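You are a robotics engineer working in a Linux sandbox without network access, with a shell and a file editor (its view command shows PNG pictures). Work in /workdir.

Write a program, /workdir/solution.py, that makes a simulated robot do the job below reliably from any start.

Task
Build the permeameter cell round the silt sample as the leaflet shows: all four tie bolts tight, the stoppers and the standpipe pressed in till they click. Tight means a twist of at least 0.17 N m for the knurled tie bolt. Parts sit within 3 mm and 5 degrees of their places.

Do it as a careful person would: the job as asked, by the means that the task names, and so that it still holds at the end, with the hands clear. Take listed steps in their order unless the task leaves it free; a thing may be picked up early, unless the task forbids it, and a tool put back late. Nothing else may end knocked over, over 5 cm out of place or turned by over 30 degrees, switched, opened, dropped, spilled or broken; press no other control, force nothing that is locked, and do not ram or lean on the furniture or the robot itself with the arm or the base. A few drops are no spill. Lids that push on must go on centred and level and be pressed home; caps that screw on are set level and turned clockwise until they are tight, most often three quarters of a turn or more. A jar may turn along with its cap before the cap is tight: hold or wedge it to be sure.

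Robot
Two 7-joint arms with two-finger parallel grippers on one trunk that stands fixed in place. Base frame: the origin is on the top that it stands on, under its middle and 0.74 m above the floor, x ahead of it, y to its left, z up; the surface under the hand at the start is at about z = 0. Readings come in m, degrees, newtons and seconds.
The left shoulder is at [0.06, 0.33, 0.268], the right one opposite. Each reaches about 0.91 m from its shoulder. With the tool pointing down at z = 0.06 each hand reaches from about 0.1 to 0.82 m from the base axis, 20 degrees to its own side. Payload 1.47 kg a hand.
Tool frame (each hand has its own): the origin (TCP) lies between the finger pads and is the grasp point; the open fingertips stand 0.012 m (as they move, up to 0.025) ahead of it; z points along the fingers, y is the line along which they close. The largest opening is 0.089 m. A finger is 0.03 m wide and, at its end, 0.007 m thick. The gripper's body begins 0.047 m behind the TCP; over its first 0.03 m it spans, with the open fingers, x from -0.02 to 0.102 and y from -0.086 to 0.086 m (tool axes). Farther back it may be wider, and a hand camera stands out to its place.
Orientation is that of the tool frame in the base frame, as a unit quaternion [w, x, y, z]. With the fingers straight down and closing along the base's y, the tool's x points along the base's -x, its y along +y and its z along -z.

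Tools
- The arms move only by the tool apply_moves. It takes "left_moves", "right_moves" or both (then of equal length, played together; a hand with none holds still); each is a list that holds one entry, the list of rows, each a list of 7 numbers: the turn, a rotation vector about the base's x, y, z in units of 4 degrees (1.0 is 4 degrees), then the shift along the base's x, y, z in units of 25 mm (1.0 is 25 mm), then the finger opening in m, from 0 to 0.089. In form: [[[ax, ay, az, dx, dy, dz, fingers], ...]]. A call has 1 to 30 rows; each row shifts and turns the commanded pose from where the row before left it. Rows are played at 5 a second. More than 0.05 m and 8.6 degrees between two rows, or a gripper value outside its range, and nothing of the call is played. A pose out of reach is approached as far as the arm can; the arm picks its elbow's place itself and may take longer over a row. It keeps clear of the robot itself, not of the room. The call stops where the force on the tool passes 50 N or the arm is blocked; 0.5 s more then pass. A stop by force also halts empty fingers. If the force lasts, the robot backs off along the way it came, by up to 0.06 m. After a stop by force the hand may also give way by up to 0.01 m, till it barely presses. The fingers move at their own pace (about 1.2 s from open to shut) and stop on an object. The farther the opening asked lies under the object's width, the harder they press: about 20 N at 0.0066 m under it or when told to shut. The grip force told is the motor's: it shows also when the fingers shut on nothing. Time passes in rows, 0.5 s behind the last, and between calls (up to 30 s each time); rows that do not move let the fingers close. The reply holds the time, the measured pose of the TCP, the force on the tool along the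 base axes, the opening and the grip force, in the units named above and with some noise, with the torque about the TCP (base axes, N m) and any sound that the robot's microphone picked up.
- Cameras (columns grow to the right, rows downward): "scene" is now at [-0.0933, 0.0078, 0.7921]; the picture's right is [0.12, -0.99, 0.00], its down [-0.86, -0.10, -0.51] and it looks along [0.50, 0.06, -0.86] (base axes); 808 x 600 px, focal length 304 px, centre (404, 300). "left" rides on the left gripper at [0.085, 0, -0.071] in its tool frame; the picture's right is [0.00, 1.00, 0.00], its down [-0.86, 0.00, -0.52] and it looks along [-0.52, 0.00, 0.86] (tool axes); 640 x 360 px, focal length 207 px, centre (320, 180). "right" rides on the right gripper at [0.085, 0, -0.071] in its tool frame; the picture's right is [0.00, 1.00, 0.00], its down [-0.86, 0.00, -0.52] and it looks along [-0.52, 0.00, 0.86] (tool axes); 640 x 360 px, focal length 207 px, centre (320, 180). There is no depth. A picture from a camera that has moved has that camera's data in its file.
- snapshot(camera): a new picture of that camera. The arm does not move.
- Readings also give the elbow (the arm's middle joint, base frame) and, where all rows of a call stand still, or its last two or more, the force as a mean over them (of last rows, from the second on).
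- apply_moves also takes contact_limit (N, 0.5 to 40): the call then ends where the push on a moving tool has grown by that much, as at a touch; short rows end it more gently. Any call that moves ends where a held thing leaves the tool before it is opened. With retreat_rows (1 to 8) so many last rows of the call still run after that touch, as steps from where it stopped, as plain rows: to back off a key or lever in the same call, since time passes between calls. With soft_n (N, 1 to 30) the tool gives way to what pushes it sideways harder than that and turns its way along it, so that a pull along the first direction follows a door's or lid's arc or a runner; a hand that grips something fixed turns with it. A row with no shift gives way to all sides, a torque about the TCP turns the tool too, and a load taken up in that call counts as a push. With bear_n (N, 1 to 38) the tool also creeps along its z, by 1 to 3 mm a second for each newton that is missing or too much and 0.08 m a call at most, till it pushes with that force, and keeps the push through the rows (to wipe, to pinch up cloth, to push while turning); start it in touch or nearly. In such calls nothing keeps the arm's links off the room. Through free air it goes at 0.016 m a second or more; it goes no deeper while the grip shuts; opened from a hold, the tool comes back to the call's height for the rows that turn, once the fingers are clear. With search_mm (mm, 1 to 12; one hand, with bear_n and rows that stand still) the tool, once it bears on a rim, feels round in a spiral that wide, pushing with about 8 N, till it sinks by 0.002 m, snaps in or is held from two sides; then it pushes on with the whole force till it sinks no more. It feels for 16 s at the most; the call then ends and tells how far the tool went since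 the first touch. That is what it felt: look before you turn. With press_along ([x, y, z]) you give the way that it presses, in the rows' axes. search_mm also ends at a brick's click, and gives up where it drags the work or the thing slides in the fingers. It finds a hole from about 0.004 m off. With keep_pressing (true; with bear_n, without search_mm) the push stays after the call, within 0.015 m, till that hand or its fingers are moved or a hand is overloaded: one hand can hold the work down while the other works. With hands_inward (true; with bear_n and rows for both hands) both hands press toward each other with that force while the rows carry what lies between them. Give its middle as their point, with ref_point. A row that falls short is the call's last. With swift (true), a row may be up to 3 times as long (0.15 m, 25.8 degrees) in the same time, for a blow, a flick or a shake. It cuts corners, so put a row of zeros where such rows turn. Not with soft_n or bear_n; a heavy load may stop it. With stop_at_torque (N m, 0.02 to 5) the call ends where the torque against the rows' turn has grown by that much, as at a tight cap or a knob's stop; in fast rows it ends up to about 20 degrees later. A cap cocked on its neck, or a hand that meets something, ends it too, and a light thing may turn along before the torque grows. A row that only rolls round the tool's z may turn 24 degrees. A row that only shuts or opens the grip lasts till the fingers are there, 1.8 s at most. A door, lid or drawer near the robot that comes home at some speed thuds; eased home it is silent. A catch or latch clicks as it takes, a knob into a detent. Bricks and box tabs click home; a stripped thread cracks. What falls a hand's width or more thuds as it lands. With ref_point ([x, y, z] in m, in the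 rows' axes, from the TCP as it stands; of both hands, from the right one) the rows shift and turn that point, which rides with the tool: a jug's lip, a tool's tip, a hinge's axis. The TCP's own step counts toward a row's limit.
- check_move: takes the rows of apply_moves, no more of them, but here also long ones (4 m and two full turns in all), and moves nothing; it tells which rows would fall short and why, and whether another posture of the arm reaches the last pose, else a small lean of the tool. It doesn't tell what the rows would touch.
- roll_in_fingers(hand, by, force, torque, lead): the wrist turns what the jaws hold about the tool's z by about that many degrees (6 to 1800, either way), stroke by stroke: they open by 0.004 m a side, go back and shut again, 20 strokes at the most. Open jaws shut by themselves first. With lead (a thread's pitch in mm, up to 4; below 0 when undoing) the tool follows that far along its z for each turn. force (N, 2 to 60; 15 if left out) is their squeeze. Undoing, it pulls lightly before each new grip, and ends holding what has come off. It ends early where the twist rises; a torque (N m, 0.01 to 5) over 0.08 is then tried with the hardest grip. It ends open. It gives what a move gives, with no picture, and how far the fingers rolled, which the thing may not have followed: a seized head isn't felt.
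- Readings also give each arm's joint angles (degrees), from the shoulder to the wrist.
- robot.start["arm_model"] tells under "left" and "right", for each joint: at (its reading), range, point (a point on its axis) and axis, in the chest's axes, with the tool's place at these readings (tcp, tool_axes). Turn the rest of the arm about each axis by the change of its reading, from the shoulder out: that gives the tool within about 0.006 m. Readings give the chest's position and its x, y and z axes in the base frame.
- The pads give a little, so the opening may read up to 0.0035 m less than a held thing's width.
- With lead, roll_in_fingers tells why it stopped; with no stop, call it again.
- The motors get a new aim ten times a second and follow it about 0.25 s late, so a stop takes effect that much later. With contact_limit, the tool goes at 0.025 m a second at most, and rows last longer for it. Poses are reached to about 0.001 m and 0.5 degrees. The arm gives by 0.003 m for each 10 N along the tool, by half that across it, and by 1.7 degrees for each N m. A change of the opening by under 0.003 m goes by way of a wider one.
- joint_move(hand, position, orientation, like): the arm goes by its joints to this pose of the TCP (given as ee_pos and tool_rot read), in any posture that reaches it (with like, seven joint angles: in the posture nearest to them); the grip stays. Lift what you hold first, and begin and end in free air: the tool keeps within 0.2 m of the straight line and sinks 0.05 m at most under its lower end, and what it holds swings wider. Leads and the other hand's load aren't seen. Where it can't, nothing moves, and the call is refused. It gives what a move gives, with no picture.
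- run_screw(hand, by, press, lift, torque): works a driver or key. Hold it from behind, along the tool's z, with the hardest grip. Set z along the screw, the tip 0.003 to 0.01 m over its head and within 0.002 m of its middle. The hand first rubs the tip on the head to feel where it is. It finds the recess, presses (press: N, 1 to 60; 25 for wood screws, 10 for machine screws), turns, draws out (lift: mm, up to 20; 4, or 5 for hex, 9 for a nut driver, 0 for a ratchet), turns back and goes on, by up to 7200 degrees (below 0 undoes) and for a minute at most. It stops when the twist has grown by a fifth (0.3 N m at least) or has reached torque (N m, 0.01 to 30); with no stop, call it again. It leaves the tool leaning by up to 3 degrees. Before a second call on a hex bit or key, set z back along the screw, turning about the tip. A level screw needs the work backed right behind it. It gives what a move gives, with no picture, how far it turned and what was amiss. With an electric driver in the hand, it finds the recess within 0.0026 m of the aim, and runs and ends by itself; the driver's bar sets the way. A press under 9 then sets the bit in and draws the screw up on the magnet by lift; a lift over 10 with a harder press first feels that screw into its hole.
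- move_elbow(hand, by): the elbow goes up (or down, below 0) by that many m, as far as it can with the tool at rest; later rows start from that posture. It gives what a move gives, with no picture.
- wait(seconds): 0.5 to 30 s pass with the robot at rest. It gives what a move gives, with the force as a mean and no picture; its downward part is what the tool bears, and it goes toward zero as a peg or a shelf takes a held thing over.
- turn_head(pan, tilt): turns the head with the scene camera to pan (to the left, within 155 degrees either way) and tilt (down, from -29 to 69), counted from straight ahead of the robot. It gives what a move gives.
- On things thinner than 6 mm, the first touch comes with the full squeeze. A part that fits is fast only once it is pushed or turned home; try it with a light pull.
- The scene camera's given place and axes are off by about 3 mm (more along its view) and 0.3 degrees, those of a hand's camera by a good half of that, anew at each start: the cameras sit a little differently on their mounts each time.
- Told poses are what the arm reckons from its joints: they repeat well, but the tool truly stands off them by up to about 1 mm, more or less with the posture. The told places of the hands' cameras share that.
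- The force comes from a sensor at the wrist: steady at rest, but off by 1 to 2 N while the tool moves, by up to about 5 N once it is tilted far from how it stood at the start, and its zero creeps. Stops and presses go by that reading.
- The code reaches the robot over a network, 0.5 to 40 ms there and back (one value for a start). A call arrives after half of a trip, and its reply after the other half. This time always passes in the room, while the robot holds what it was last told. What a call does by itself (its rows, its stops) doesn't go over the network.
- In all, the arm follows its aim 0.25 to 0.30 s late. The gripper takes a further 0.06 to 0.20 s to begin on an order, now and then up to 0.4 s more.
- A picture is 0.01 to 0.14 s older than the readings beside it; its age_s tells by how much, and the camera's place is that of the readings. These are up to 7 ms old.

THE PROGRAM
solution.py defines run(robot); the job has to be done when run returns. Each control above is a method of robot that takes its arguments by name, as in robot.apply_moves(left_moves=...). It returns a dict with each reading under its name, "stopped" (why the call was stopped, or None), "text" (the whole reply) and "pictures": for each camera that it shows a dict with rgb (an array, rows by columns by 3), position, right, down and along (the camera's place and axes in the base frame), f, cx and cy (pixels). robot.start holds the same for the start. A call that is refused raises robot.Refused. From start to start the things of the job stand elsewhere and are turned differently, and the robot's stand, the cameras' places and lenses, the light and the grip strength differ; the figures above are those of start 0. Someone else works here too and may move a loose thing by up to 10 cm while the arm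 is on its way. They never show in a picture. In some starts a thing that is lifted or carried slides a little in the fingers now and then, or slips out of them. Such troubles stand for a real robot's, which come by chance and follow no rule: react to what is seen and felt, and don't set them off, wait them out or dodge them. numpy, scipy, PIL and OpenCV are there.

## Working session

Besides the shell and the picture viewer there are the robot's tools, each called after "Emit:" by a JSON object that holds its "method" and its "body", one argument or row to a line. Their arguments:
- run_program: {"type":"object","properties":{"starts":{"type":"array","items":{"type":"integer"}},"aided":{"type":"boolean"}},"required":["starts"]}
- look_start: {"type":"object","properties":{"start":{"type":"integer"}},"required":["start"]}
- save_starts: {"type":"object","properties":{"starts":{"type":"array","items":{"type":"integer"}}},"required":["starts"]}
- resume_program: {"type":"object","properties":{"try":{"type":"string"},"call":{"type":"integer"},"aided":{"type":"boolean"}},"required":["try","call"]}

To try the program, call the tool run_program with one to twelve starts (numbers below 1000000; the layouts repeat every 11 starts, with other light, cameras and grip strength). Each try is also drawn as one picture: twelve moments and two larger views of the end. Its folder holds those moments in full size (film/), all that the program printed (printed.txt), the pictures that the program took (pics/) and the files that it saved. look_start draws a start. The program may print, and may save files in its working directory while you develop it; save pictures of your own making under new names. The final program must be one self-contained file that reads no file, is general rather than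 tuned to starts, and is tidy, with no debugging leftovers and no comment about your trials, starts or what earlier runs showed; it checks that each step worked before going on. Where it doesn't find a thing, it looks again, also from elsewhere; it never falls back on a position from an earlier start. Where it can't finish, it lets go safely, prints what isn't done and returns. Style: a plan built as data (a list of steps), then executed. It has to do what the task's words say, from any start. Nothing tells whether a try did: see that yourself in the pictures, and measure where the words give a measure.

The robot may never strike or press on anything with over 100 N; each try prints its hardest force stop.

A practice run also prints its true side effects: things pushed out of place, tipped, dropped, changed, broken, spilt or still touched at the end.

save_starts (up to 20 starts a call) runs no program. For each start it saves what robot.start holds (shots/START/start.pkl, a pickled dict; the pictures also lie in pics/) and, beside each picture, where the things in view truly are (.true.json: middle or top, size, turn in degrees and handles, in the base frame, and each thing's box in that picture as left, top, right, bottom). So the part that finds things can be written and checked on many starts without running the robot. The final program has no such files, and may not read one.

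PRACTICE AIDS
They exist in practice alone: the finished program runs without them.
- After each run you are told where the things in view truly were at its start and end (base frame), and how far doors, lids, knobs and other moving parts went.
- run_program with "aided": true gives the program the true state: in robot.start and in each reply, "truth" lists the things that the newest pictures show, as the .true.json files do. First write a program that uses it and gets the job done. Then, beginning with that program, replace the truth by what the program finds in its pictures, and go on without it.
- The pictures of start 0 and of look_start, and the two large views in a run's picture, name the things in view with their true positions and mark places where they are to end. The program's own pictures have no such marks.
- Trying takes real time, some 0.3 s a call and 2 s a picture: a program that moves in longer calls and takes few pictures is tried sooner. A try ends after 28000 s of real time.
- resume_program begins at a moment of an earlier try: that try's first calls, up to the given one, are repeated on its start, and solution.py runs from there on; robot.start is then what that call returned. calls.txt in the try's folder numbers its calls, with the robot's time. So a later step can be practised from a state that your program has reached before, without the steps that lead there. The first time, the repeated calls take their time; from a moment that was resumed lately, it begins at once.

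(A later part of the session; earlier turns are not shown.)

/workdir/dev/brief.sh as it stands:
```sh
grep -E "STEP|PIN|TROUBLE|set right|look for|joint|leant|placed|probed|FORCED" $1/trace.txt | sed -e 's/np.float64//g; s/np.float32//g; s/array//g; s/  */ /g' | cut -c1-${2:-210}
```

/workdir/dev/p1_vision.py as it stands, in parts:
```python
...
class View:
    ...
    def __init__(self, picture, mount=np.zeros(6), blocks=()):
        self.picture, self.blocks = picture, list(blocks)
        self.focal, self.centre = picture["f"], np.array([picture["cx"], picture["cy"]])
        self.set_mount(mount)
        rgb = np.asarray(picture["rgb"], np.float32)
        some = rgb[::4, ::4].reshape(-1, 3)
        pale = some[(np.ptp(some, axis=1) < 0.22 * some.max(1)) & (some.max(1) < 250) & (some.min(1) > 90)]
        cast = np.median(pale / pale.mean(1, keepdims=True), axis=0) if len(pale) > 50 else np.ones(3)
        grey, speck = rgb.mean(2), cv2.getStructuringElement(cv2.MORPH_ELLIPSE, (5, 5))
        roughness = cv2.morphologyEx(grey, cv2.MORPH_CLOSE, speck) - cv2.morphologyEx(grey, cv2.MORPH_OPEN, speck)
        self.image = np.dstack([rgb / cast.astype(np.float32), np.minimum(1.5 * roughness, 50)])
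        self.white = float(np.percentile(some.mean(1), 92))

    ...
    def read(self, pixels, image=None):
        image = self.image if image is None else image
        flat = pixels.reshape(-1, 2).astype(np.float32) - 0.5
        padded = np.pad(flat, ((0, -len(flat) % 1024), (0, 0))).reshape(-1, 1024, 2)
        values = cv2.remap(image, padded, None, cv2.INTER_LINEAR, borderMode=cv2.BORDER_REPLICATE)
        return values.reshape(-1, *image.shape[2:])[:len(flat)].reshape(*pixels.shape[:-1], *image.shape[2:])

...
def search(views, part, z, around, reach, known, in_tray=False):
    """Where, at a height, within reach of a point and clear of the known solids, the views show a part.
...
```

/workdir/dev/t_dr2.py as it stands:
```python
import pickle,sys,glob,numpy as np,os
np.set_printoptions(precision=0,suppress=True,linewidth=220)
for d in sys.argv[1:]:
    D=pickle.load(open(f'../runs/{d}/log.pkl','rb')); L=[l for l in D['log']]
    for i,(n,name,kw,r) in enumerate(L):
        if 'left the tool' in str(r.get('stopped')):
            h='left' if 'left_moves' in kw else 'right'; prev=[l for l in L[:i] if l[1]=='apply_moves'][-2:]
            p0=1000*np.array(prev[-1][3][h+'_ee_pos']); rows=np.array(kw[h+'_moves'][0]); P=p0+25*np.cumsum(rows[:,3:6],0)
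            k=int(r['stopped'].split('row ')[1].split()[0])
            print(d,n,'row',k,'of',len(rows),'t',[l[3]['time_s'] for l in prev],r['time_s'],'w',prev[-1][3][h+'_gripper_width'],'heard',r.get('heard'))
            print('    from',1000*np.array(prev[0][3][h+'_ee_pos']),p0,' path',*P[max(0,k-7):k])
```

Emit:
{"method": "run_program", "body": {
  "starts": [1001,1005,1006],
  "aided": true
}}

```text
start 1001: the program ran to its end; ended at 1090 s after 505 calls; force stops 0; side effects: none; picture: runs/025_start1001/film.png
truly, at the start (base frame, m): permeameter base middle [0.477, -0.078, 0.017], turned 107.0 degrees; porous stone middle [0.592, -0.291, 0.011], turned 85.0 degrees; rubber gasket middle [0.514, -0.285, 0.015], turned 85.0 degrees; sample ring middle [0.433, -0.278, 0.032], turned 85.0 degrees; porous stone middle [0.584, -0.395, 0.011], turned 85.0 degrees; rubber gasket middle [0.506, -0.389, 0.015], turned 85.0 degrees; cell spring middle [0.424, -0.382, 0.021], turned 85.0 degrees; cell collar middle [0.351, -0.324, 0.026], turned 85.0 degrees; cell head plate middle [0.583, 0.177, 0.023], turned 90.0 degrees; bolt bush middle [0.493, 0.096, 0.013], turned 90.0 degrees; bolt bush middle [0.493, 0.15, 0.013], turned 90.0 degrees; bolt bush middle [0.493, 0.204, 0.013], turned 90.0 degrees; bolt bush middle [0.493, 0.258, 0.013], turned 90.0 degrees; knurled tie bolt middle [0.359, 0.097, 0.078], turned 90.0 degrees; knurled tie bolt middle [0.359, 0.151, 0.078], turned 90.0 degrees; knurled tie bolt middle [0.359, 0.205, 0.078], turned 90.0 degrees
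truly, at the end (base frame, m): permeameter base middle [0.477, -0.078, 0.017], turned 107.0 degrees; porous stone middle [0.48, -0.088, 0.088], turned -94.0 degrees; rubber gasket middle [0.48, -0.088, 0.027], turned -61.0 degrees; sample ring middle [0.48, -0.089, 0.058], turned 107.0 degrees; rubber gasket middle [0.481, -0.088, 0.088], turned 7.0 degrees; cell collar middle [0.48, -0.089, 0.113], turned 85.0 degrees; cell head plate middle [0.479, -0.088, 0.148], turned -73.0 degrees; bolt bush middle [0.434, -0.054, 0.146], turned 85.0 degrees; bolt bush middle [0.525, -0.123, 0.146], turned 83.0 degrees; bolt bush middle [0.46, -0.142, 0.146], turned 113.0 degrees; bolt bush middle [0.499, -0.035, 0.146], turned 106.0 degrees; knurled tie bolt middle [0.434, -0.054, 0.099], turned 80.0 degrees; knurled tie bolt middle [0.526, -0.123, 0.099], turned 56.0 degrees; knurled tie bolt middle [0.461, -0.142, 0.099], turned 16.0 degrees; knurled tie bolt middle [0.499, -0.035, 0.099], turned 26.0 degrees; bleed stopper middle [0.486, -0.111, 0.171], turned 44.0 degrees
lay the lower stone: the right hand did not arrive (stopped in row 13 (right hand): the held thing left the tool; the commanded pose is now the measured one)
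lay the lower stone: the porous stone is not on its seat
lay the lower stone: the fingers met something on their way round the porous stone
stand the sample ring: the fingers met something on their way round the sample ring
stand the spring: the cell spring is not where it was
The cell is built.

start 1005: the program ran to its end; ended at 1025 s after 451 calls; force stops 0; side effects: none; picture: runs/025_start1005/film.png
truly, at the start (base frame, m): permeameter base middle [0.405, -0.064, 0.017], turned 85.0 degrees; porous stone middle [0.588, -0.244, 0.011], turned 91.0 degrees; rubber gasket middle [0.51, -0.246, 0.015], turned 91.0 degrees; sample ring middle [0.428, -0.248, 0.032], turned 91.0 degrees; porous stone middle [0.591, -0.348, 0.011], turned 91.0 degrees; rubber gasket middle [0.513, -0.35, 0.015], turned 91.0 degrees; cell spring middle [0.431, -0.352, 0.021], turned 91.0 degrees; cell collar middle [0.352, -0.302, 0.026], turned 91.0 degrees; cell head plate middle [0.585, 0.193, 0.023], turned 90.0 degrees; bolt bush middle [0.495, 0.112, 0.013], turned 90.0 degrees; bolt bush middle [0.495, 0.166, 0.013], turned 90.0 degrees; bolt bush middle [0.494, 0.22, 0.013], turned 90.0 degrees; bolt bush middle [0.494, 0.274, 0.013], turned 90.0 degrees; knurled tie bolt middle [0.361, 0.111, 0.078], turned 90.0 degrees; knurled tie bolt middle [0.361, 0.165, 0.078], turned 90.0 degrees; knurled tie bolt middle [0.36, 0.219, 0.078], turned 90.0 degrees
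truly, at the end (base frame, m): permeameter base middle [0.405, -0.064, 0.017], turned 85.0 degrees; rubber gasket middle [0.404, -0.075, 0.027], turned 74.0 degrees; sample ring middle [0.404, -0.075, 0.058], turned 85.0 degrees; porous stone middle [0.404, -0.074, 0.088], turned 87.0 degrees; rubber gasket middle [0.405, -0.075, 0.088], turned 5.0 degrees; cell collar middle [0.404, -0.075, 0.113], turned 84.0 degrees; cell head plate middle [0.404, -0.075, 0.148], turned 85.0 degrees; bolt bush middle [0.434, -0.124, 0.146], turned 67.0 degrees; bolt bush middle [0.373, -0.026, 0.146], turned 67.0 degrees; bolt bush middle [0.441, -0.032, 0.146], turned 90.0 degrees; bolt bush middle [0.366, -0.118, 0.146], turned 111.0 degrees; knurled tie bolt middle [0.434, -0.124, 0.099], turned 51.0 degrees; knurled tie bolt middle [0.374, -0.026, 0.099], turned 24.0 degrees; knurled tie bolt middle [0.442, -0.032, 0.099], turned 11.0 degrees; knurled tie bolt middle [0.366, -0.118, 0.099], turned 18.0 degrees; bleed stopper middle [0.406, -0.051, 0.171], turned 22.0 degrees
put on the collar: the right hand did not arrive (stopped in row 9 (right hand): the held thing left the tool; the commanded pose is now the measured one)
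The cell is built.

start 1006: the program ran to its end; ended at 998 s after 426 calls; force stops 0; side effects: none; picture: runs/025_start1006/film.png
truly, at the start (base frame, m): permeameter base middle [0.473, 0.179, 0.017], turned 102.0 degrees; porous stone middle [0.577, -0.027, 0.011], turned 91.0 degrees; rubber gasket middle [0.499, -0.028, 0.015], turned 91.0 degrees; sample ring middle [0.417, -0.029, 0.032], turned 91.0 degrees; porous stone middle [0.578, -0.131, 0.011], turned 91.0 degrees; rubber gasket middle [0.5, -0.132, 0.015], turned 91.0 degrees; cell spring middle [0.418, -0.133, 0.021], turned 91.0 degrees; cell collar middle [0.339, -0.082, 0.026], turned 91.0 degrees; cell head plate middle [0.567, 0.419, 0.023], turned 91.0 degrees; bolt bush middle [0.478, 0.336, 0.013], turned 91.0 degrees; bolt bush middle [0.477, 0.39, 0.013], turned 91.0 degrees; bolt bush middle [0.476, 0.444, 0.013], turned 91.0 degrees; bolt bush middle [0.475, 0.498, 0.013], turned 91.0 degrees; knurled tie bolt middle [0.344, 0.334, 0.078], turned 91.0 degrees; knurled tie bolt middle [0.343, 0.388, 0.078], turned 91.0 degrees; knurled tie bolt middle [0.342, 0.442, 0.078], turned 91.0 degrees
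truly, at the end (base frame, m): permeameter base middle [0.473, 0.179, 0.017], turned 102.0 degrees; rubber gasket middle [0.476, 0.168, 0.027], turned -70.0 degrees; sample ring middle [0.475, 0.168, 0.058], turned 101.0 degrees; porous stone middle [0.476, 0.168, 0.088], turned 80.0 degrees; rubber gasket middle [0.476, 0.169, 0.088], turned -37.0 degrees; cell collar middle [0.476, 0.168, 0.113], turned 82.0 degrees; cell head plate middle [0.476, 0.168, 0.148], turned -79.0 degrees; bolt bush middle [0.518, 0.13, 0.146], turned 79.0 degrees; bolt bush middle [0.433, 0.207, 0.146], turned 79.0 degrees; bolt bush middle [0.499, 0.22, 0.146], turned 124.0 degrees; bolt bush middle [0.451, 0.116, 0.146], turned 105.0 degrees; knurled tie bolt middle [0.451, 0.116, 0.099], turned -154.0 degrees; knurled tie bolt middle [0.499, 0.22, 0.099], turned 174.0 degrees; knurled tie bolt middle [0.518, 0.13, 0.099], turned 134.0 degrees; knurled tie bolt middle [0.433, 0.206, 0.099], turned -171.0 degrees; bleed stopper middle [0.471, 0.191, 0.171], turned 38.0 degrees
The cell is built.
```

```bash
cd /workdir/dev; python3 t_dr2.py 025_start1001 025_start1005; cd ../runs; awk '/STEP lay the lower stone/{f=1} /STEP lay the upper stone/{f=0} f' 025_start1001/trace.txt | grep -v ' snap ' | sed 's/np.float64//g; s/np.float32//g; s/array//g; s/  */ /g; s/stopped in row/row/; s/(right hand): the//' | cut -c1-190
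```

```text
025_start1001 40 row 13 of 15 t [98.9, 100.2] 103.4 w 0.0432 heard None
    from [ 592. -291.   30.] [ 592. -291.   55.]  path [ 529. -179.   74.] [ 517. -156.   74.] [ 504. -134.   74.] [ 492. -111.   74.] [479. -89.  74.] [479. -89.  74.] [479. -89.  67.]
025_start1005 138 row 9 of 14 t [226.4, 227.7] 230.1 w 0.0578 heard None
    from [ 352. -302.   41.] [ 352. -302.   66.]  path [ 358. -273.   70.] [ 365. -245.   70.] [ 371. -217.   89.] [ 375. -202.  123.] [ 378. -188.  156.] [ 384. -160.  181.] [ 391. -131.  181.]
 # STEP lay the lower stone
33 t95 r apply 17 [593.0, -291.7, 85.2, 187.3, -0.4, 0.1] F [-0.6, -0.1, 0.4] Tz 0.01 w 55.9 g 0.1 
 # close look porous stone 0.75 [ 592.72 -291.11 4. 0. ] 0.1 (([ 592.69, -291.24, 29.94, -172.5 , 0. , 0. ]), (0.025))
35 t96 r apply 1 [592.9, -291.6, 49.1, 187.3, -0.4, 0.1] F [-0.3, -0.3, 0.2] Tz -0.01 w 55.9 g 0.1 
36 t98 r apply 4 {'contact_limit': 4} [592.4, -291.2, 29.9, 187.3, -0.4, 0.1] F [-0.1, 0.3, 0.4] Tz 0.0 w 55.9 g 0.1 
37 t99 r apply 1 [592.4, -291.3, 29.9, 187.3, 0.2, 0.2] F [-0.1, -0.1, 0.4] Tz 0.0 w 43.2 g 10.3 
 # taken [ -0.44 -0. -25.9 0.1 0. 0.21] 43.2 shown -0.5
39 t100 r apply 3 [592.3, -291.2, 54.7, 187.3, 0.2, 0.2] F [-0.5, 0.3, -0.2] Tz 0.0 w 43.2 g 10.2 
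40 t103 r apply 15 [480.9, -92.0, 73.6, 121.7, 0.1, -0.1] F [-0.1, 0.3, 0.3] Tz 0.0 w 39.3 g 0.0 row 13  held thing left the tool; the comm
 # TROUBLE the right hand did not arrive (row 13  held thing left the tool; the commanded pose is now the measured one)
41 t105 r apply 4 [481.0, -92.2, 73.6, 121.7, 0.1, -0.1] F [-0.2, -0.1, 0.4] Tz 0.0 w 39.3 g 0.0 
42 t106 r apply 1 [481.1, -92.2, 73.5, 121.7, 0.1, -0.1] F [-0.2, -0.1, 0.2] Tz 0.0 w 56.4 g 0.0 
43 t107 r apply 2 [481.2, -92.4, 93.9, 121.7, 0.1, -0.1] F [0.0, 0.0, 0.3] Tz -0.01 w 56.4 g 0.0 
 # STEP lay the lower stone
44 t108 r apply 3 [481.3, -92.5, 93.6, 121.7, 0.1, -0.1] F [-0.2, 0.0, 0.1] Tz 0.0 w 56.4 g 0.0 
 # placed porous stone [-0.54 0.19 -0. 0. ] 0.02 1.0
46 t111 r apply 6 [479.5, -88.6, 72.5, 121.7, 0.1, -0.1] F [-0.1, -0.1, 0.1] Tz 0.0 w 30.4 g 0.2 
47 t112 r apply 4 {'contact_limit': 2.5} [479.0, -89.0, 56.5, 121.7, 0.1, 0.1] F [-0.3, 0.3, 0.6] Tz 0.0 w 30.4 g 0.1 
48 t113 r apply 1 [479.2, -89.5, 68.1, 121.7, 0.1, -0.1] F [0.1, -0.4, 0.3] Tz 0.01 w 30.4 g 0.0 
 # probed porous stone False -2.2
 # TROUBLE the porous stone is not on its seat
49 t114 r apply 4 [479.2, -89.5, 67.9, 121.7, 0.1, -0.1] F [-0.1, 0.0, 0.1] Tz 0.0 w 30.4 g 0.0 
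50 t116 r apply 2 [479.0, -89.4, 88.8, 121.7, 0.1, -0.1] F [-0.5, 0.4, 0.3] Tz 0.0 w 30.4 g 0.0 
 # STEP lay the lower stone
51 t119 r apply 15 [569.0, -49.2, 219.7, 179.9, -0.3, -0.1] F [-0.3, 0.0, 0.3] Tz 0.0 w 30.4 g 0.1 
53 t122 r apply 10 [509.4, -153.5, 219.1, 179.9, -0.5, -0.1] F [-0.4, 0.1, 0.2] Tz -0.01 w 30.4 g 0.1 
55 t124 r apply 10 [394.9, -95.1, 219.7, 180.1, 0.1, -0.3] F [-0.4, 0.4, 0.2] Tz 0.0 w 30.4 g 0.1 
 # look for porous stone [479.58 -89.25] [((0.63), ([ 523.49, -192.78, 9.37]), 9), ((0.63), ([ 523.28, -192.08, 9.31]), 8), ((0.62), ([ 523.49, -192.22, 11.63]), 25), ((0.62), ([ 523.71, -19
57 t140 r apply 18 [524.9, -198.9, 95.1, 105.4, 0.1, 0.1] F [-0.2, 0.3, 0.2] Tz 0.01 w 30.4 g 0.0 
59 t144 r apply 16 [528.7, -192.6, 94.0, 179.8, -0.2, -0.1] F [-0.2, 0.0, 0.5] Tz 0.0 w 30.4 g 0.1 
61 t148 r apply 16 [524.9, -187.4, 94.5, 254.8, -0.1, -0.1] F [-0.3, -0.1, 0.4] Tz 0.0 w 30.4 g 0.0 
 # pinned porous stone [((0.66), ([ 522.7, -191.7, 6.2]), 3), ((0.65), ([ 522.84, -191.47, 6.67]), 10), ((0.65), ([ 522.83, -192.38, 6.65]), 4)]
 # levelled [(0.65142447), (0.6577884)] 0 [ 522.76 -191.35 12.69] 3.1714830114999417
63 t157 r apply 24 [522.6, -193.0, 80.5, 120.2, 0.0, -0.0] F [-0.2, 0.2, 0.0] Tz 0.0 w 56.4 g 0.1 
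 # close look porous stone 0.54 [ 522.86 -191.73 0. 0. ] 0.2 (([ 522.76, -191.92, 25.94, -240. , 0. , 0. ]), (0.65))
65 t159 r apply 1 [522.5, -191.7, 44.7, 120.2, 0.0, -0.0] F [-0.2, 0.0, 0.0] Tz 0.0 w 56.4 g 0.2 
66 t160 r apply 4 {'contact_limit': 4} [522.9, -191.5, 32.8, 120.2, -0.0, 0.2] F [-0.5, 0.0, 0.7] Tz 0.0 w 56.4 g 0.3 row 4  force on the tool changed by as muc
67 t162 r apply 1 [522.9, -192.5, 35.0, 120.2, 0.0, -0.0] F [-0.2, 0.2, -0.1] Tz 0.0 w 56.4 g 0.1 
 # TROUBLE the fingers met something on their way round the porous stone
68 t163 r apply 4 [522.9, -192.5, 35.1, 120.2, 0.0, -0.0] F [-0.5, -0.1, 0.0] Tz 0.0 w 56.4 g 0.0 
69 t164 r apply 2 [522.7, -192.9, 54.8, 120.2, 0.0, -0.0] F [-0.5, 0.3, 0.1] Tz 0.0 w 56.4 g 0.0 
 # STEP lay the lower stone
70 t168 r apply 16 [585.5, -395.0, 85.3, 187.3, 0.1, -0.1] F [-0.4, 0.2, 0.3] Tz 0.0 w 56.4 g 0.0 
 # close look porous stone 0.75 [ 584.28 -394.85 4. 0. ] 0.4 (([ 584.57, -395.15, 29.94, -172.5 , 0. , 0. ]), (0.025))
72 t170 r apply 1 [584.4, -394.5, 48.7, 187.3, 0.1, -0.1] F [-0.2, 0.4, 0.1] Tz 0.0 w 56.4 g 0.0 
73 t171 r apply 4 {'contact_limit': 4} [584.2, -394.6, 30.1, 187.3, 0.1, -0.1] F [-0.4, 0.0, 0.1] Tz 0.0 w 56.4 g 0.2 
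74 t173 r apply 1 [584.2, -394.6, 30.1, 187.3, 0.1, -0.1] F [-0.4, 0.1, 0.4] Tz 0.0 w 43.2 g 11.0 
 # taken [ 0.01 -0. -26.1 0.1 0. -0.12] 43.2 shown -0.4
76 t174 r apply 3 [584.1, -394.1, 54.8, 187.3, 0.1, -0.1] F [-0.3, 0.3, -0.4] Tz 0.01 w 43.2 g 10.9 
77 t178 r apply 17 [479.8, -88.5, 66.9, 119.9, -0.3, 0.2] F [0.0, 0.2, -0.3] Tz 0.0 w 43.2 g 10.9 
 # slid 1.1
 # cell base [479.88 -88.53 0.01 106.66] [ 0.61 -0.5 0.01 -0.13] 0.95 0.59
79 t179 r apply 1 [479.9, -88.7, 61.0, 119.9, -0.3, 0.2] F [0.0, -0.2, 0.0] Tz 0.01 w 43.2 g 10.9 
 # lined up [-0.07 -0.3 13.9 ]
80 t181 r apply 4 {'contact_limit': 3} [479.7, -88.6, 49.3, 119.9, -0.3, 0.2] F [-0.1, -0.3, 0.8] Tz 0.0 w 43.2 g 10.5 row 4  force on the tool changed by as muc
 # lowered True 2.2 [-0.1 -0.3 0.8]
81 t182 r apply 1 [479.7, -88.5, 49.2, 119.9, -0.3, 0.2] F [0.2, -0.3, 0.3] Tz 0.0 w 55.6 g 0.0 
82 t183 r apply 5 [480.3, -88.5, 91.6, 119.9, -0.3, 0.0] F [-0.1, 0.2, -0.1] Tz 0.01 w 55.6 g 0.0 
 # placed porous stone [-0.45 -0.14 -0. 0. ] 0.84 1.0
 # STEP put on the lower gasket
84 t190 r apply 25 [538.9, -287.6, 88.1, 265.5, 0.0, -0.0] F [-0.4, 0.0, 0.3] Tz 0.01 w 18.4 g 0.1 
 # close look rubber gasket 0.68 [ 514.3 -284.5 12. 0. ] 1.2 (([ 538.12, -287.18, 33.41, -94.57, 0. , 0. ]), (0.8042668104157269))
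86 t191 r apply 1 [537.7, -287.3, 50.1, 265.5, 0.0, 0.2] F [-0.6, -0.2, 0.2] Tz 0.0 w 18.4 g 0.1 
87 t192 r apply 1 [538.0, -286.3, 50.4, 265.5, 0.0, -0.0] F [0.0, -0.3, -0.1] Tz 0.01 w 18.4 g 0.0 
88 t192 r apply 1 [537.1, -286.2, 50.3, 265.5, 0.0, -0.0] F [-0.1, 0.0, 0.3] Tz 0.01 w 18.4 g 0.0 
89 t194 r apply 4 {'contact_limit': 4} [537.1, -286.2, 33.2, 265.5, 0.0, -0.0] F [-0.2, 0.0, 0.1] Tz 0.01 w 18.4 g 0.0 
90 t195 r apply 1 [537.1, -286.2, 33.1, 265.5, 0.0, 0.2] F [-0.2, 0.0, 0.1] Tz 0.01 w 11.6 g 13.0 
 # taken [ 0.08 -23.1 -21.16 -0.02 0. 0.01] 11.6 shown 0.2
92 t197 r apply 3 [537.5, -286.0, 58.6, 265.5, 0.2, -0.0] F [0.0, -0.1, 0.1] Tz 0.0 w 11.6 g 13.6 
93 t202 r apply 25 [459.5, -99.9, 71.0, 119.9, -0.1, 0.1] F [-0.3, -0.2, 0.2] Tz 0.01 w 11.6 g 13.2 
 # slid 0.2
 # cell base [480.11 -88.25 0.01 106.73] [ 0.2 -0.3 0.01 0.07] 0.94 0.71
95 t203 r apply 1 [459.6, -99.7, 65.2, 119.9, -0.2, 0.1] F [-0.3, 0.1, 0.0] Tz 0.01 w 11.6 g 13.4 
96 t204 r apply 1 [459.8, -99.7, 65.4, 119.9, -0.2, 0.1] F [-0.3, 0.4, 0.1] Tz 0.01 w 11.6 g 13.2 
 # lined up [-0.37 0.06 19.16]
97 t205 r apply 4 {'contact_limit': 3} [460.6, -99.5, 59.2, 119.9, -0.1, 0.1] F [0.0, -0.3, 0.9] Tz 0.0 w 11.6 g 13.0 row 3  force on the tool changed by as muc
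 # lowered True 13.0 [ 0. -0.3 0.9]
98 t207 r apply 1 [460.5, -99.4, 59.4, 119.9, -0.1, 0.1] F [-0.2, 0.1, 0.8] Tz 0.01 w 18.9 g 0.1 
99 t208 r apply 5 [459.7, -99.9, 91.2, 119.9, -0.1, 0.1] F [-0.2, -0.1, 0.2] Tz 0.0 w 18.9 g 0.1 
 # placed rubber gasket [-0.25 -0.19 -0.01 0. ] 0.79 0.86
101 t211 r apply 6 [479.7, -88.5, 66.5, 119.7, 0.1, -0.1] F [-0.3, 0.0, -0.1] Tz 0.0 w 48.8 g 0.0 
102 t212 r apply 4 {'contact_limit': 2.5} [480.4, -88.4, 53.4, 119.7, 0.1, -0.1] F [0.1, 0.2, 0.3] Tz 0.01 w 48.8 g 0.0 row 4  force on the tool changed by as muc
103 t213 r apply 1 [479.8, -88.5, 65.3, 119.7, 0.1, -0.1] F [0.2, 0.1, -0.1] Tz 0.01 w 48.8 g 0.1 
 # probed rubber gasket True 0.6
 # STEP stand the sample ring
104 t217 r apply 14 [433.3, -278.6, 107.0, 187.6, 0.0, -0.2] F [-0.4, 0.3, 0.1] Tz 0.0 w 65.6 g 0.1 
 # close look sample ring 0.65 [ 433.14 -278.17 4. 0. ] 0.8 (([ 433.45, -278.89, 51.99, -172.5 , 0. , 0. ]), (0.025))
106 t218 r apply 1 [433.1, -278.5, 89.8, 187.6, 0.0, -0.1] F [-0.4, 0.4, 0.3] Tz 0.02 w 65.6 g 0.1 
107 t220 r apply 8 {'contact_limit': 4} [432.8, -278.5, 58.0, 187.6, -0.1, -0.1] F [-0.1, 0.3, -0.2] Tz 0.0 w 65.6 g 0.1 row 8  force on the tool changed by as muc
108 t221 r apply 1 [432.8, -278.6, 60.3, 187.6, 0.0, -0.1] F [-0.1, 0.3, 0.2] Tz 0.01 w 65.6 g 0.1 
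 # TROUBLE the fingers met something on their way round the sample ring
109 t223 r apply 4 [432.8, -278.6, 60.3, 187.6, 0.0, -0.1] F [0.1, 0.4, 0.0] Tz 0.01 w 65.6 g 0.2 
110 t224 r apply 2 [433.2, -278.5, 81.3, 187.6, 0.0, -0.1] F [-0.1, 0.0, 0.1] Tz 0.0 w 65.6 g 0.0 
 # STEP stand the sample ring
111 t228 r apply 17 [433.8, -284.4, 137.8, 105.0, 0.0, -0.3] F [-0.1, -0.2, 0.0] Tz 0.0 w 65.6 g 0.1 
113 t232 r apply 15 [439.1, -278.3, 138.4, 180.0, 0.0, -0.0] F [-0.5, -0.1, 0.0] Tz 0.0 w 65.6 g 0.1 
115 t235 r apply 15 [435.2, -272.0, 138.4, 255.0, -0.1, -0.1] F [-0.4, 0.2, 0.1] Tz 0.0 w 65.6 g 0.0 
 # pinned sample ring [((0.77), ([ 432.86, -278.41, 31.73]), 0), ((0.6), ([ 429.35, -271.8 , 33.98]), 25), ((0.56), ([ 420.24, -278.49, 34.77]), 28)]
 # levelled [(0.7730569), (0.774883)] 4 [ 432.98 -278.27 59.73] 0.3735834167759288
117 t240 r apply 3 [434.8, -272.1, 244.7, 255.0, -0.1, -0.2] F [-0.2, 0.1, -0.1] Tz 0.01 w 65.6 g 0.0 
118 t242 r joint {'position': [0.4348255217679658, -0.2722950498186821, 0.24488], 'orientation': [0.0, 1.0, 2.83276944882399e-16, 0.0], 'like': [-8.752058331834089, -18.22599609835832, 0.0, 
119 t245 r apply 13 [432.9, -278.7, 106.1, 142.6, 0.2, 0.2] F [0.0, 0.0, 0.3] Tz 0.01 w 65.6 g 0.0 
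 # close look sample ring 0.67 [ 433.19 -279.03 4. 0. ] 0.7 (([ 432.89, -278.38, 51.99, -217.5 , 0. , 0. ]), (0.425))
121 t246 r apply 1 [432.7, -279.6, 90.1, 142.6, 0.2, 0.2] F [0.1, 0.0, 0.5] Tz 0.0 w 65.6 g 0.1 
122 t247 r apply 1 [433.6, -278.4, 89.7, 142.7, 0.2, 0.2] F [-0.5, 0.0, 0.1] Tz 0.0 w 65.6 g 0.1 
123 t248 r apply 1 [433.6, -278.5, 89.8, 142.6, 0.2, 0.2] F [-0.1, 0.1, 0.5] Tz 0.01 w 65.6 g 0.1 
124 t250 r apply 8 {'contact_limit': 4} [432.9, -278.9, 51.8, 142.6, 0.2, 0.2] F [-0.1, 0.2, 0.3] Tz 0.01 w 65.6 g 0.1 
125 t252 r apply 1 [433.1, -278.9, 51.9, 142.6, 0.2, 0.2] F [0.4, -0.4, 0.1] Tz -0.02 w 53.2 g 16.8 
 # taken [ -0.37 -0. -47.9 122.88 0. 0.25] 53.199999999999996 shown -0.3
127 t253 r apply 3 [433.1, -279.0, 77.5, 142.7, 0.2, 0.2] F [0.0, 0.0, -4.0] Tz 0.0 w 53.2 g 16.8 
128 t256 r apply 12 [480.0, -88.7, 97.9, 164.0, 0.1, 0.2] F [0.6, 0.0, -4.0] Tz 0.02 w 53.2 g 16.7 
 # slid 0.3
 # cell base [479.98 -88.37 0.01 106.66] [-0.07 0.17 0.01 -0.08] 0.91 0.75
130 t257 r apply 1 [479.5, -88.5, 91.5, 164.0, 0.1, 0.2] F [-0.1, 0.2, -4.0] Tz 0.01 w 53.2 g 16.6 
 # lined up [-0.3 -0.11 13.6 ]
131 t259 r apply 4 {'contact_limit': 3} [480.3, -88.5, 78.0, 164.0, 0.1, 0.1] F [-0.3, 0.5, -2.8] Tz 0.01 w 53.2 g 16.6 row 4  force on the tool changed by as muc
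 # lowered True 0.1 [-0.3 0.5 -2.8]
132 t260 r apply 1 [480.3, -88.5, 78.1, 163.6, 0.1, 0.1] F [-0.1, 0.2, 0.0] Tz 0.01 w 66.0 g 0.0 
133 t261 r apply 5 [480.0, -88.4, 122.9, 163.6, 0.1, 0.1] F [0.0, 0.1, -0.2] Tz 0.01 w 66.0 g 0.2 
 # placed sample ring [-0.29 -0.36 0. 0. ] 0.81 1.0
```

```bash
cd /workdir/runs; ls -la 025_start1001/log.pkl; awk '{d=$2-p; p=$2; if ($1>255 && $1<335) printf "%s:%s%.1f ", $1, ($4=="apply_moves"?"":substr($4,1,4)), d}' 024_start1001/calls.txt; echo; echo; cat 02[235]_*/trace.txt | grep 'probed tie' | awk '{print $6}' | sort -n | uniq -c | awk '{printf "%s×%s ", $2,$1}'; echo; grep -h -B1 'met something' 02[235]_*/trace.txt | grep -v '^--' | cut -c1-140 | head -20
```

```text
-rw-r--r-- 1 agent agent 81824741 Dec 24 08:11 025_start1001/log.pkl
256:0.8 257:1.5 258:1.6 259:snap0.1 260:1.2 261:4.5 262:snap0.0 263:0.9 264:0.8 265:6.4 266:1.2 267:1.1 268:join1.5 269:1.5 270:1.8 271:6.2 272:7.6 273:7.4 274:7.3 275:7.4 276:2.4 277:1.6 278:0.8 279:1.4 280:0.9 281:3.0 282:1.8 283:6.2 284:6.4 285:6.8 286:1.3 287:join3.7 288:4.6 289:snap0.0 290:0.9 291:0.7 292:0.8 293:1.6 294:2.0 295:snap0.0 296:1.2 297:4.8 298:snap0.0 299:0.9 300:6.4 301:1.2 302:1.1 303:join1.2 304:1.5 305:1.8 306:6.0 307:7.6 308:7.6 309:7.6 310:7.4 311:2.3 312:1.6 313:0.8 314:1.1 315:join4.6 316:5.4 317:snap0.0 318:0.9 319:1.6 320:1.7 321:snap0.0 322:1.3 323:4.3 324:snap0.0 325:0.9 326:0.8 327:0.8 328:6.3 329:1.0 330:1.0 331:join1.4 332:1.4 333:1.8 334:5.8 

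-0.6×6 -0.5×2 -0.4×4 -0.3×2 -0.2×9 -0.1×6 0.0×6 0.1×7 0.2×6 0.3×10 0.4×2 0.5×5 0.6×2 0.7×2 0.8×1 0.9×2 1.1×3 1.3×1 
442 t1124 l apply 1  [417.5, 272.6, 40.6, 225.1, -0.4, -0.4] F [-1.2, 0.2, -0.2] Tz 0.01 w 30.4 g 0.1 stops so far: 2, the hardest at 50 N
   # TROUBLE the fingers met something on their way round the standpipe
456 t1153 l apply 1  [416.5, 271.7, 40.7, 225.2, -0.1, -0.3] F [-0.4, 0.5, -0.7] Tz -0.01 w 30.4 g 0.5 stops so far: 2, the hardest at 50 N
   # TROUBLE the fingers met something on their way round the standpipe
67 t162 r apply 1  [522.9, -192.5, 35.0, 120.2, 0.0, -0.0] F [-0.2, 0.2, -0.1] Tz 0.0 w 56.4 g 0.1 
   # TROUBLE the fingers met something on their way round the porous stone
108 t221 r apply 1  [432.8, -278.6, 60.3, 187.6, 0.0, -0.1] F [-0.1, 0.3, 0.2] Tz 0.01 w 65.6 g 0.1 
   # TROUBLE the fingers met something on their way round the sample ring
```

```bash
cd /workdir/runs; python3 - <<'E'
import glob,re,numpy as np
for f in sorted(glob.glob('0[12][9235]_*/trace.txt')):
    T=open(f).read().split('\n')
    off=[float(l.split()[-1]) for l in T if 'probed tie' in l]; last={}; tot={}
    for l in T:
        m=re.search(r'tightened (\(.*?\)) ([\d.-]+) .* ([\d.]+)$',l)
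        if m: last[m[1]]=float(m[3]); tot[m[1]]=tot.get(m[1],0)+float(m[2])
    if len(off)==4 and len(last)==4: print(f[:13],off,'dead-reckoned tight at',np.round(np.array(list(last.values()))-off,1),list(tot.values()))
E
```

```text
019_start29/t [0.2, 0.0, 0.2, 0.2] dead-reckoned tight at [24.7 24.6 24.5 24.8] [78.0, 194.0, 160.0, 30.0]
019_start31/t [0.5, -0.5, 0.7, 0.7] dead-reckoned tight at [24.6 25.6 24.4 24.4] [0.0, 1.0, 0.0, 1.0]
019_start32/t [0.1, -0.1, -0.2, -0.1] dead-reckoned tight at [24.7 24.9 24.9 24.8] [114.0, 123.0, 162.0, 148.0]
019_start34/t [0.7, 0.0, 0.2, 0.1] dead-reckoned tight at [24.4 24.9 24.9 24.8] [3.0, 82.0, 18.0, 79.0]
019_start36/t [0.2, 0.4, 0.1, 0.3] dead-reckoned tight at [24.8 24.7 24.8 24.7] [44.0, 2.0, 62.0, 36.0]
019_start37/t [0.5, -0.1, -0.1, -0.2] dead-reckoned tight at [24.6 24.8 24.9 24.8] [14.0, 140.0, 105.0, 189.0]
019_start38/t [0.4, 0.5, 0.1, 0.2] dead-reckoned tight at [24.7 24.6 24.8 24.8] [2.0, 2.0, 61.0, 40.0]
022_start44/t [0.0, -0.2, 0.0, -0.1] dead-reckoned tight at [24.6 25.  24.8 24.8] [165.0, 98.0, 113.0, 139.0]
022_start45/t [0.8, 0.3, 0.7, 0.6] dead-reckoned tight at [24.3 24.7 24.4 24.5] [1.0, 20.0, 1.0, 0.0]
022_start46/t [-0.6, -0.5, -0.6, -0.5] dead-reckoned tight at [24.7 24.8 24.8 24.8] [371.0, 294.0, 324.0, 277.0]
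022_start47/t [-0.1, -0.1, -0.2, -0.1] dead-reckoned tight at [24.7 24.8 24.8 24.8] [191.0, 131.0, 184.0, 139.0]
022_start48/t [0.9, 0.9, 0.7, 0.5] dead-reckoned tight at [24.2 24.2 24.4 24.6] [0.0, 1.0, 1.0, 2.0]
022_start49/t [-0.6, -0.6, -0.2, -0.2] dead-reckoned tight at [24.8 24.8 24.6 25. ] [325.0, 317.0, 241.0, 116.0]
022_start50/t [0.5, 0.3, 0.6, 0.4] dead-reckoned tight at [24.6 24.7 24.4 24.6] [1.0, 27.0, 21.0, 31.0]
022_start52/t [-0.6, 0.1, -0.4, -0.2] dead-reckoned tight at [24.7 24.3 24.8 24.8] [351.0, 266.0, 249.0, 191.0]
022_start55/t [0.2, -0.6, 0.2, 0.2] dead-reckoned tight at [24.6 25.7 24.7 24.8] [99.0, 11.0, 81.0, 37.0]
023_start57/t [0.1, -0.2, 0.1, 0.2] dead-reckoned tight at [24.7 24.9 24.5 24.7] [115.0, 135.0, 175.0, 61.0]
023_start61/t [0.3, 0.1, 0.2, 0.3] dead-reckoned tight at [24.7 24.9 24.8 24.8] [48.0, 44.0, 21.0, 10.0]
023_start62/t [-0.1, 0.0, -0.2, 0.0] dead-reckoned tight at [24.7 24.7 24.8 24.8] [196.0, 149.0, 183.0, 107.0]
023_start63/t [-0.2, -0.4, 0.0, -0.2] dead-reckoned tight at [24.6 24.8 24.7 24.9] [242.0, 236.0, 136.0, 133.0]
023_start64/t [0.3, 0.0, 0.4, 0.5] dead-reckoned tight at [24.6 24.8 24.7 24.6] [58.0, 92.0, 1.0, 1.0]
023_start65/t [0.3, 0.5, 0.3, 0.3] dead-reckoned tight at [24.8 24.6 24.8 24.8] [1.0, 2.0, 1.0, 2.0]
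023_start66/t [-0.3, -0.4, -0.4, -0.3] dead-reckoned tight at [24.7 25.  24.8 24.9] [241.0, 181.0, 251.0, 198.0]
025_start1001 [1.1, 1.3, 1.1, 1.1] dead-reckoned tight at [24.4 24.2 24.4 24.4] [1.0, 1.0, 0.0, 1.0]
025_start1005 [-0.1, 0.2, 0.1, 0.1] dead-reckoned tight at [24.9 24.7 24.7 24.9] [260.0, 216.0, 241.0, 189.0]
025_start1006 [0.3, 0.3, 0.5, 0.1] dead-reckoned tight at [24.7 24.9 24.5 24.8] [179.0, 112.0, 173.0, 200.0]
```

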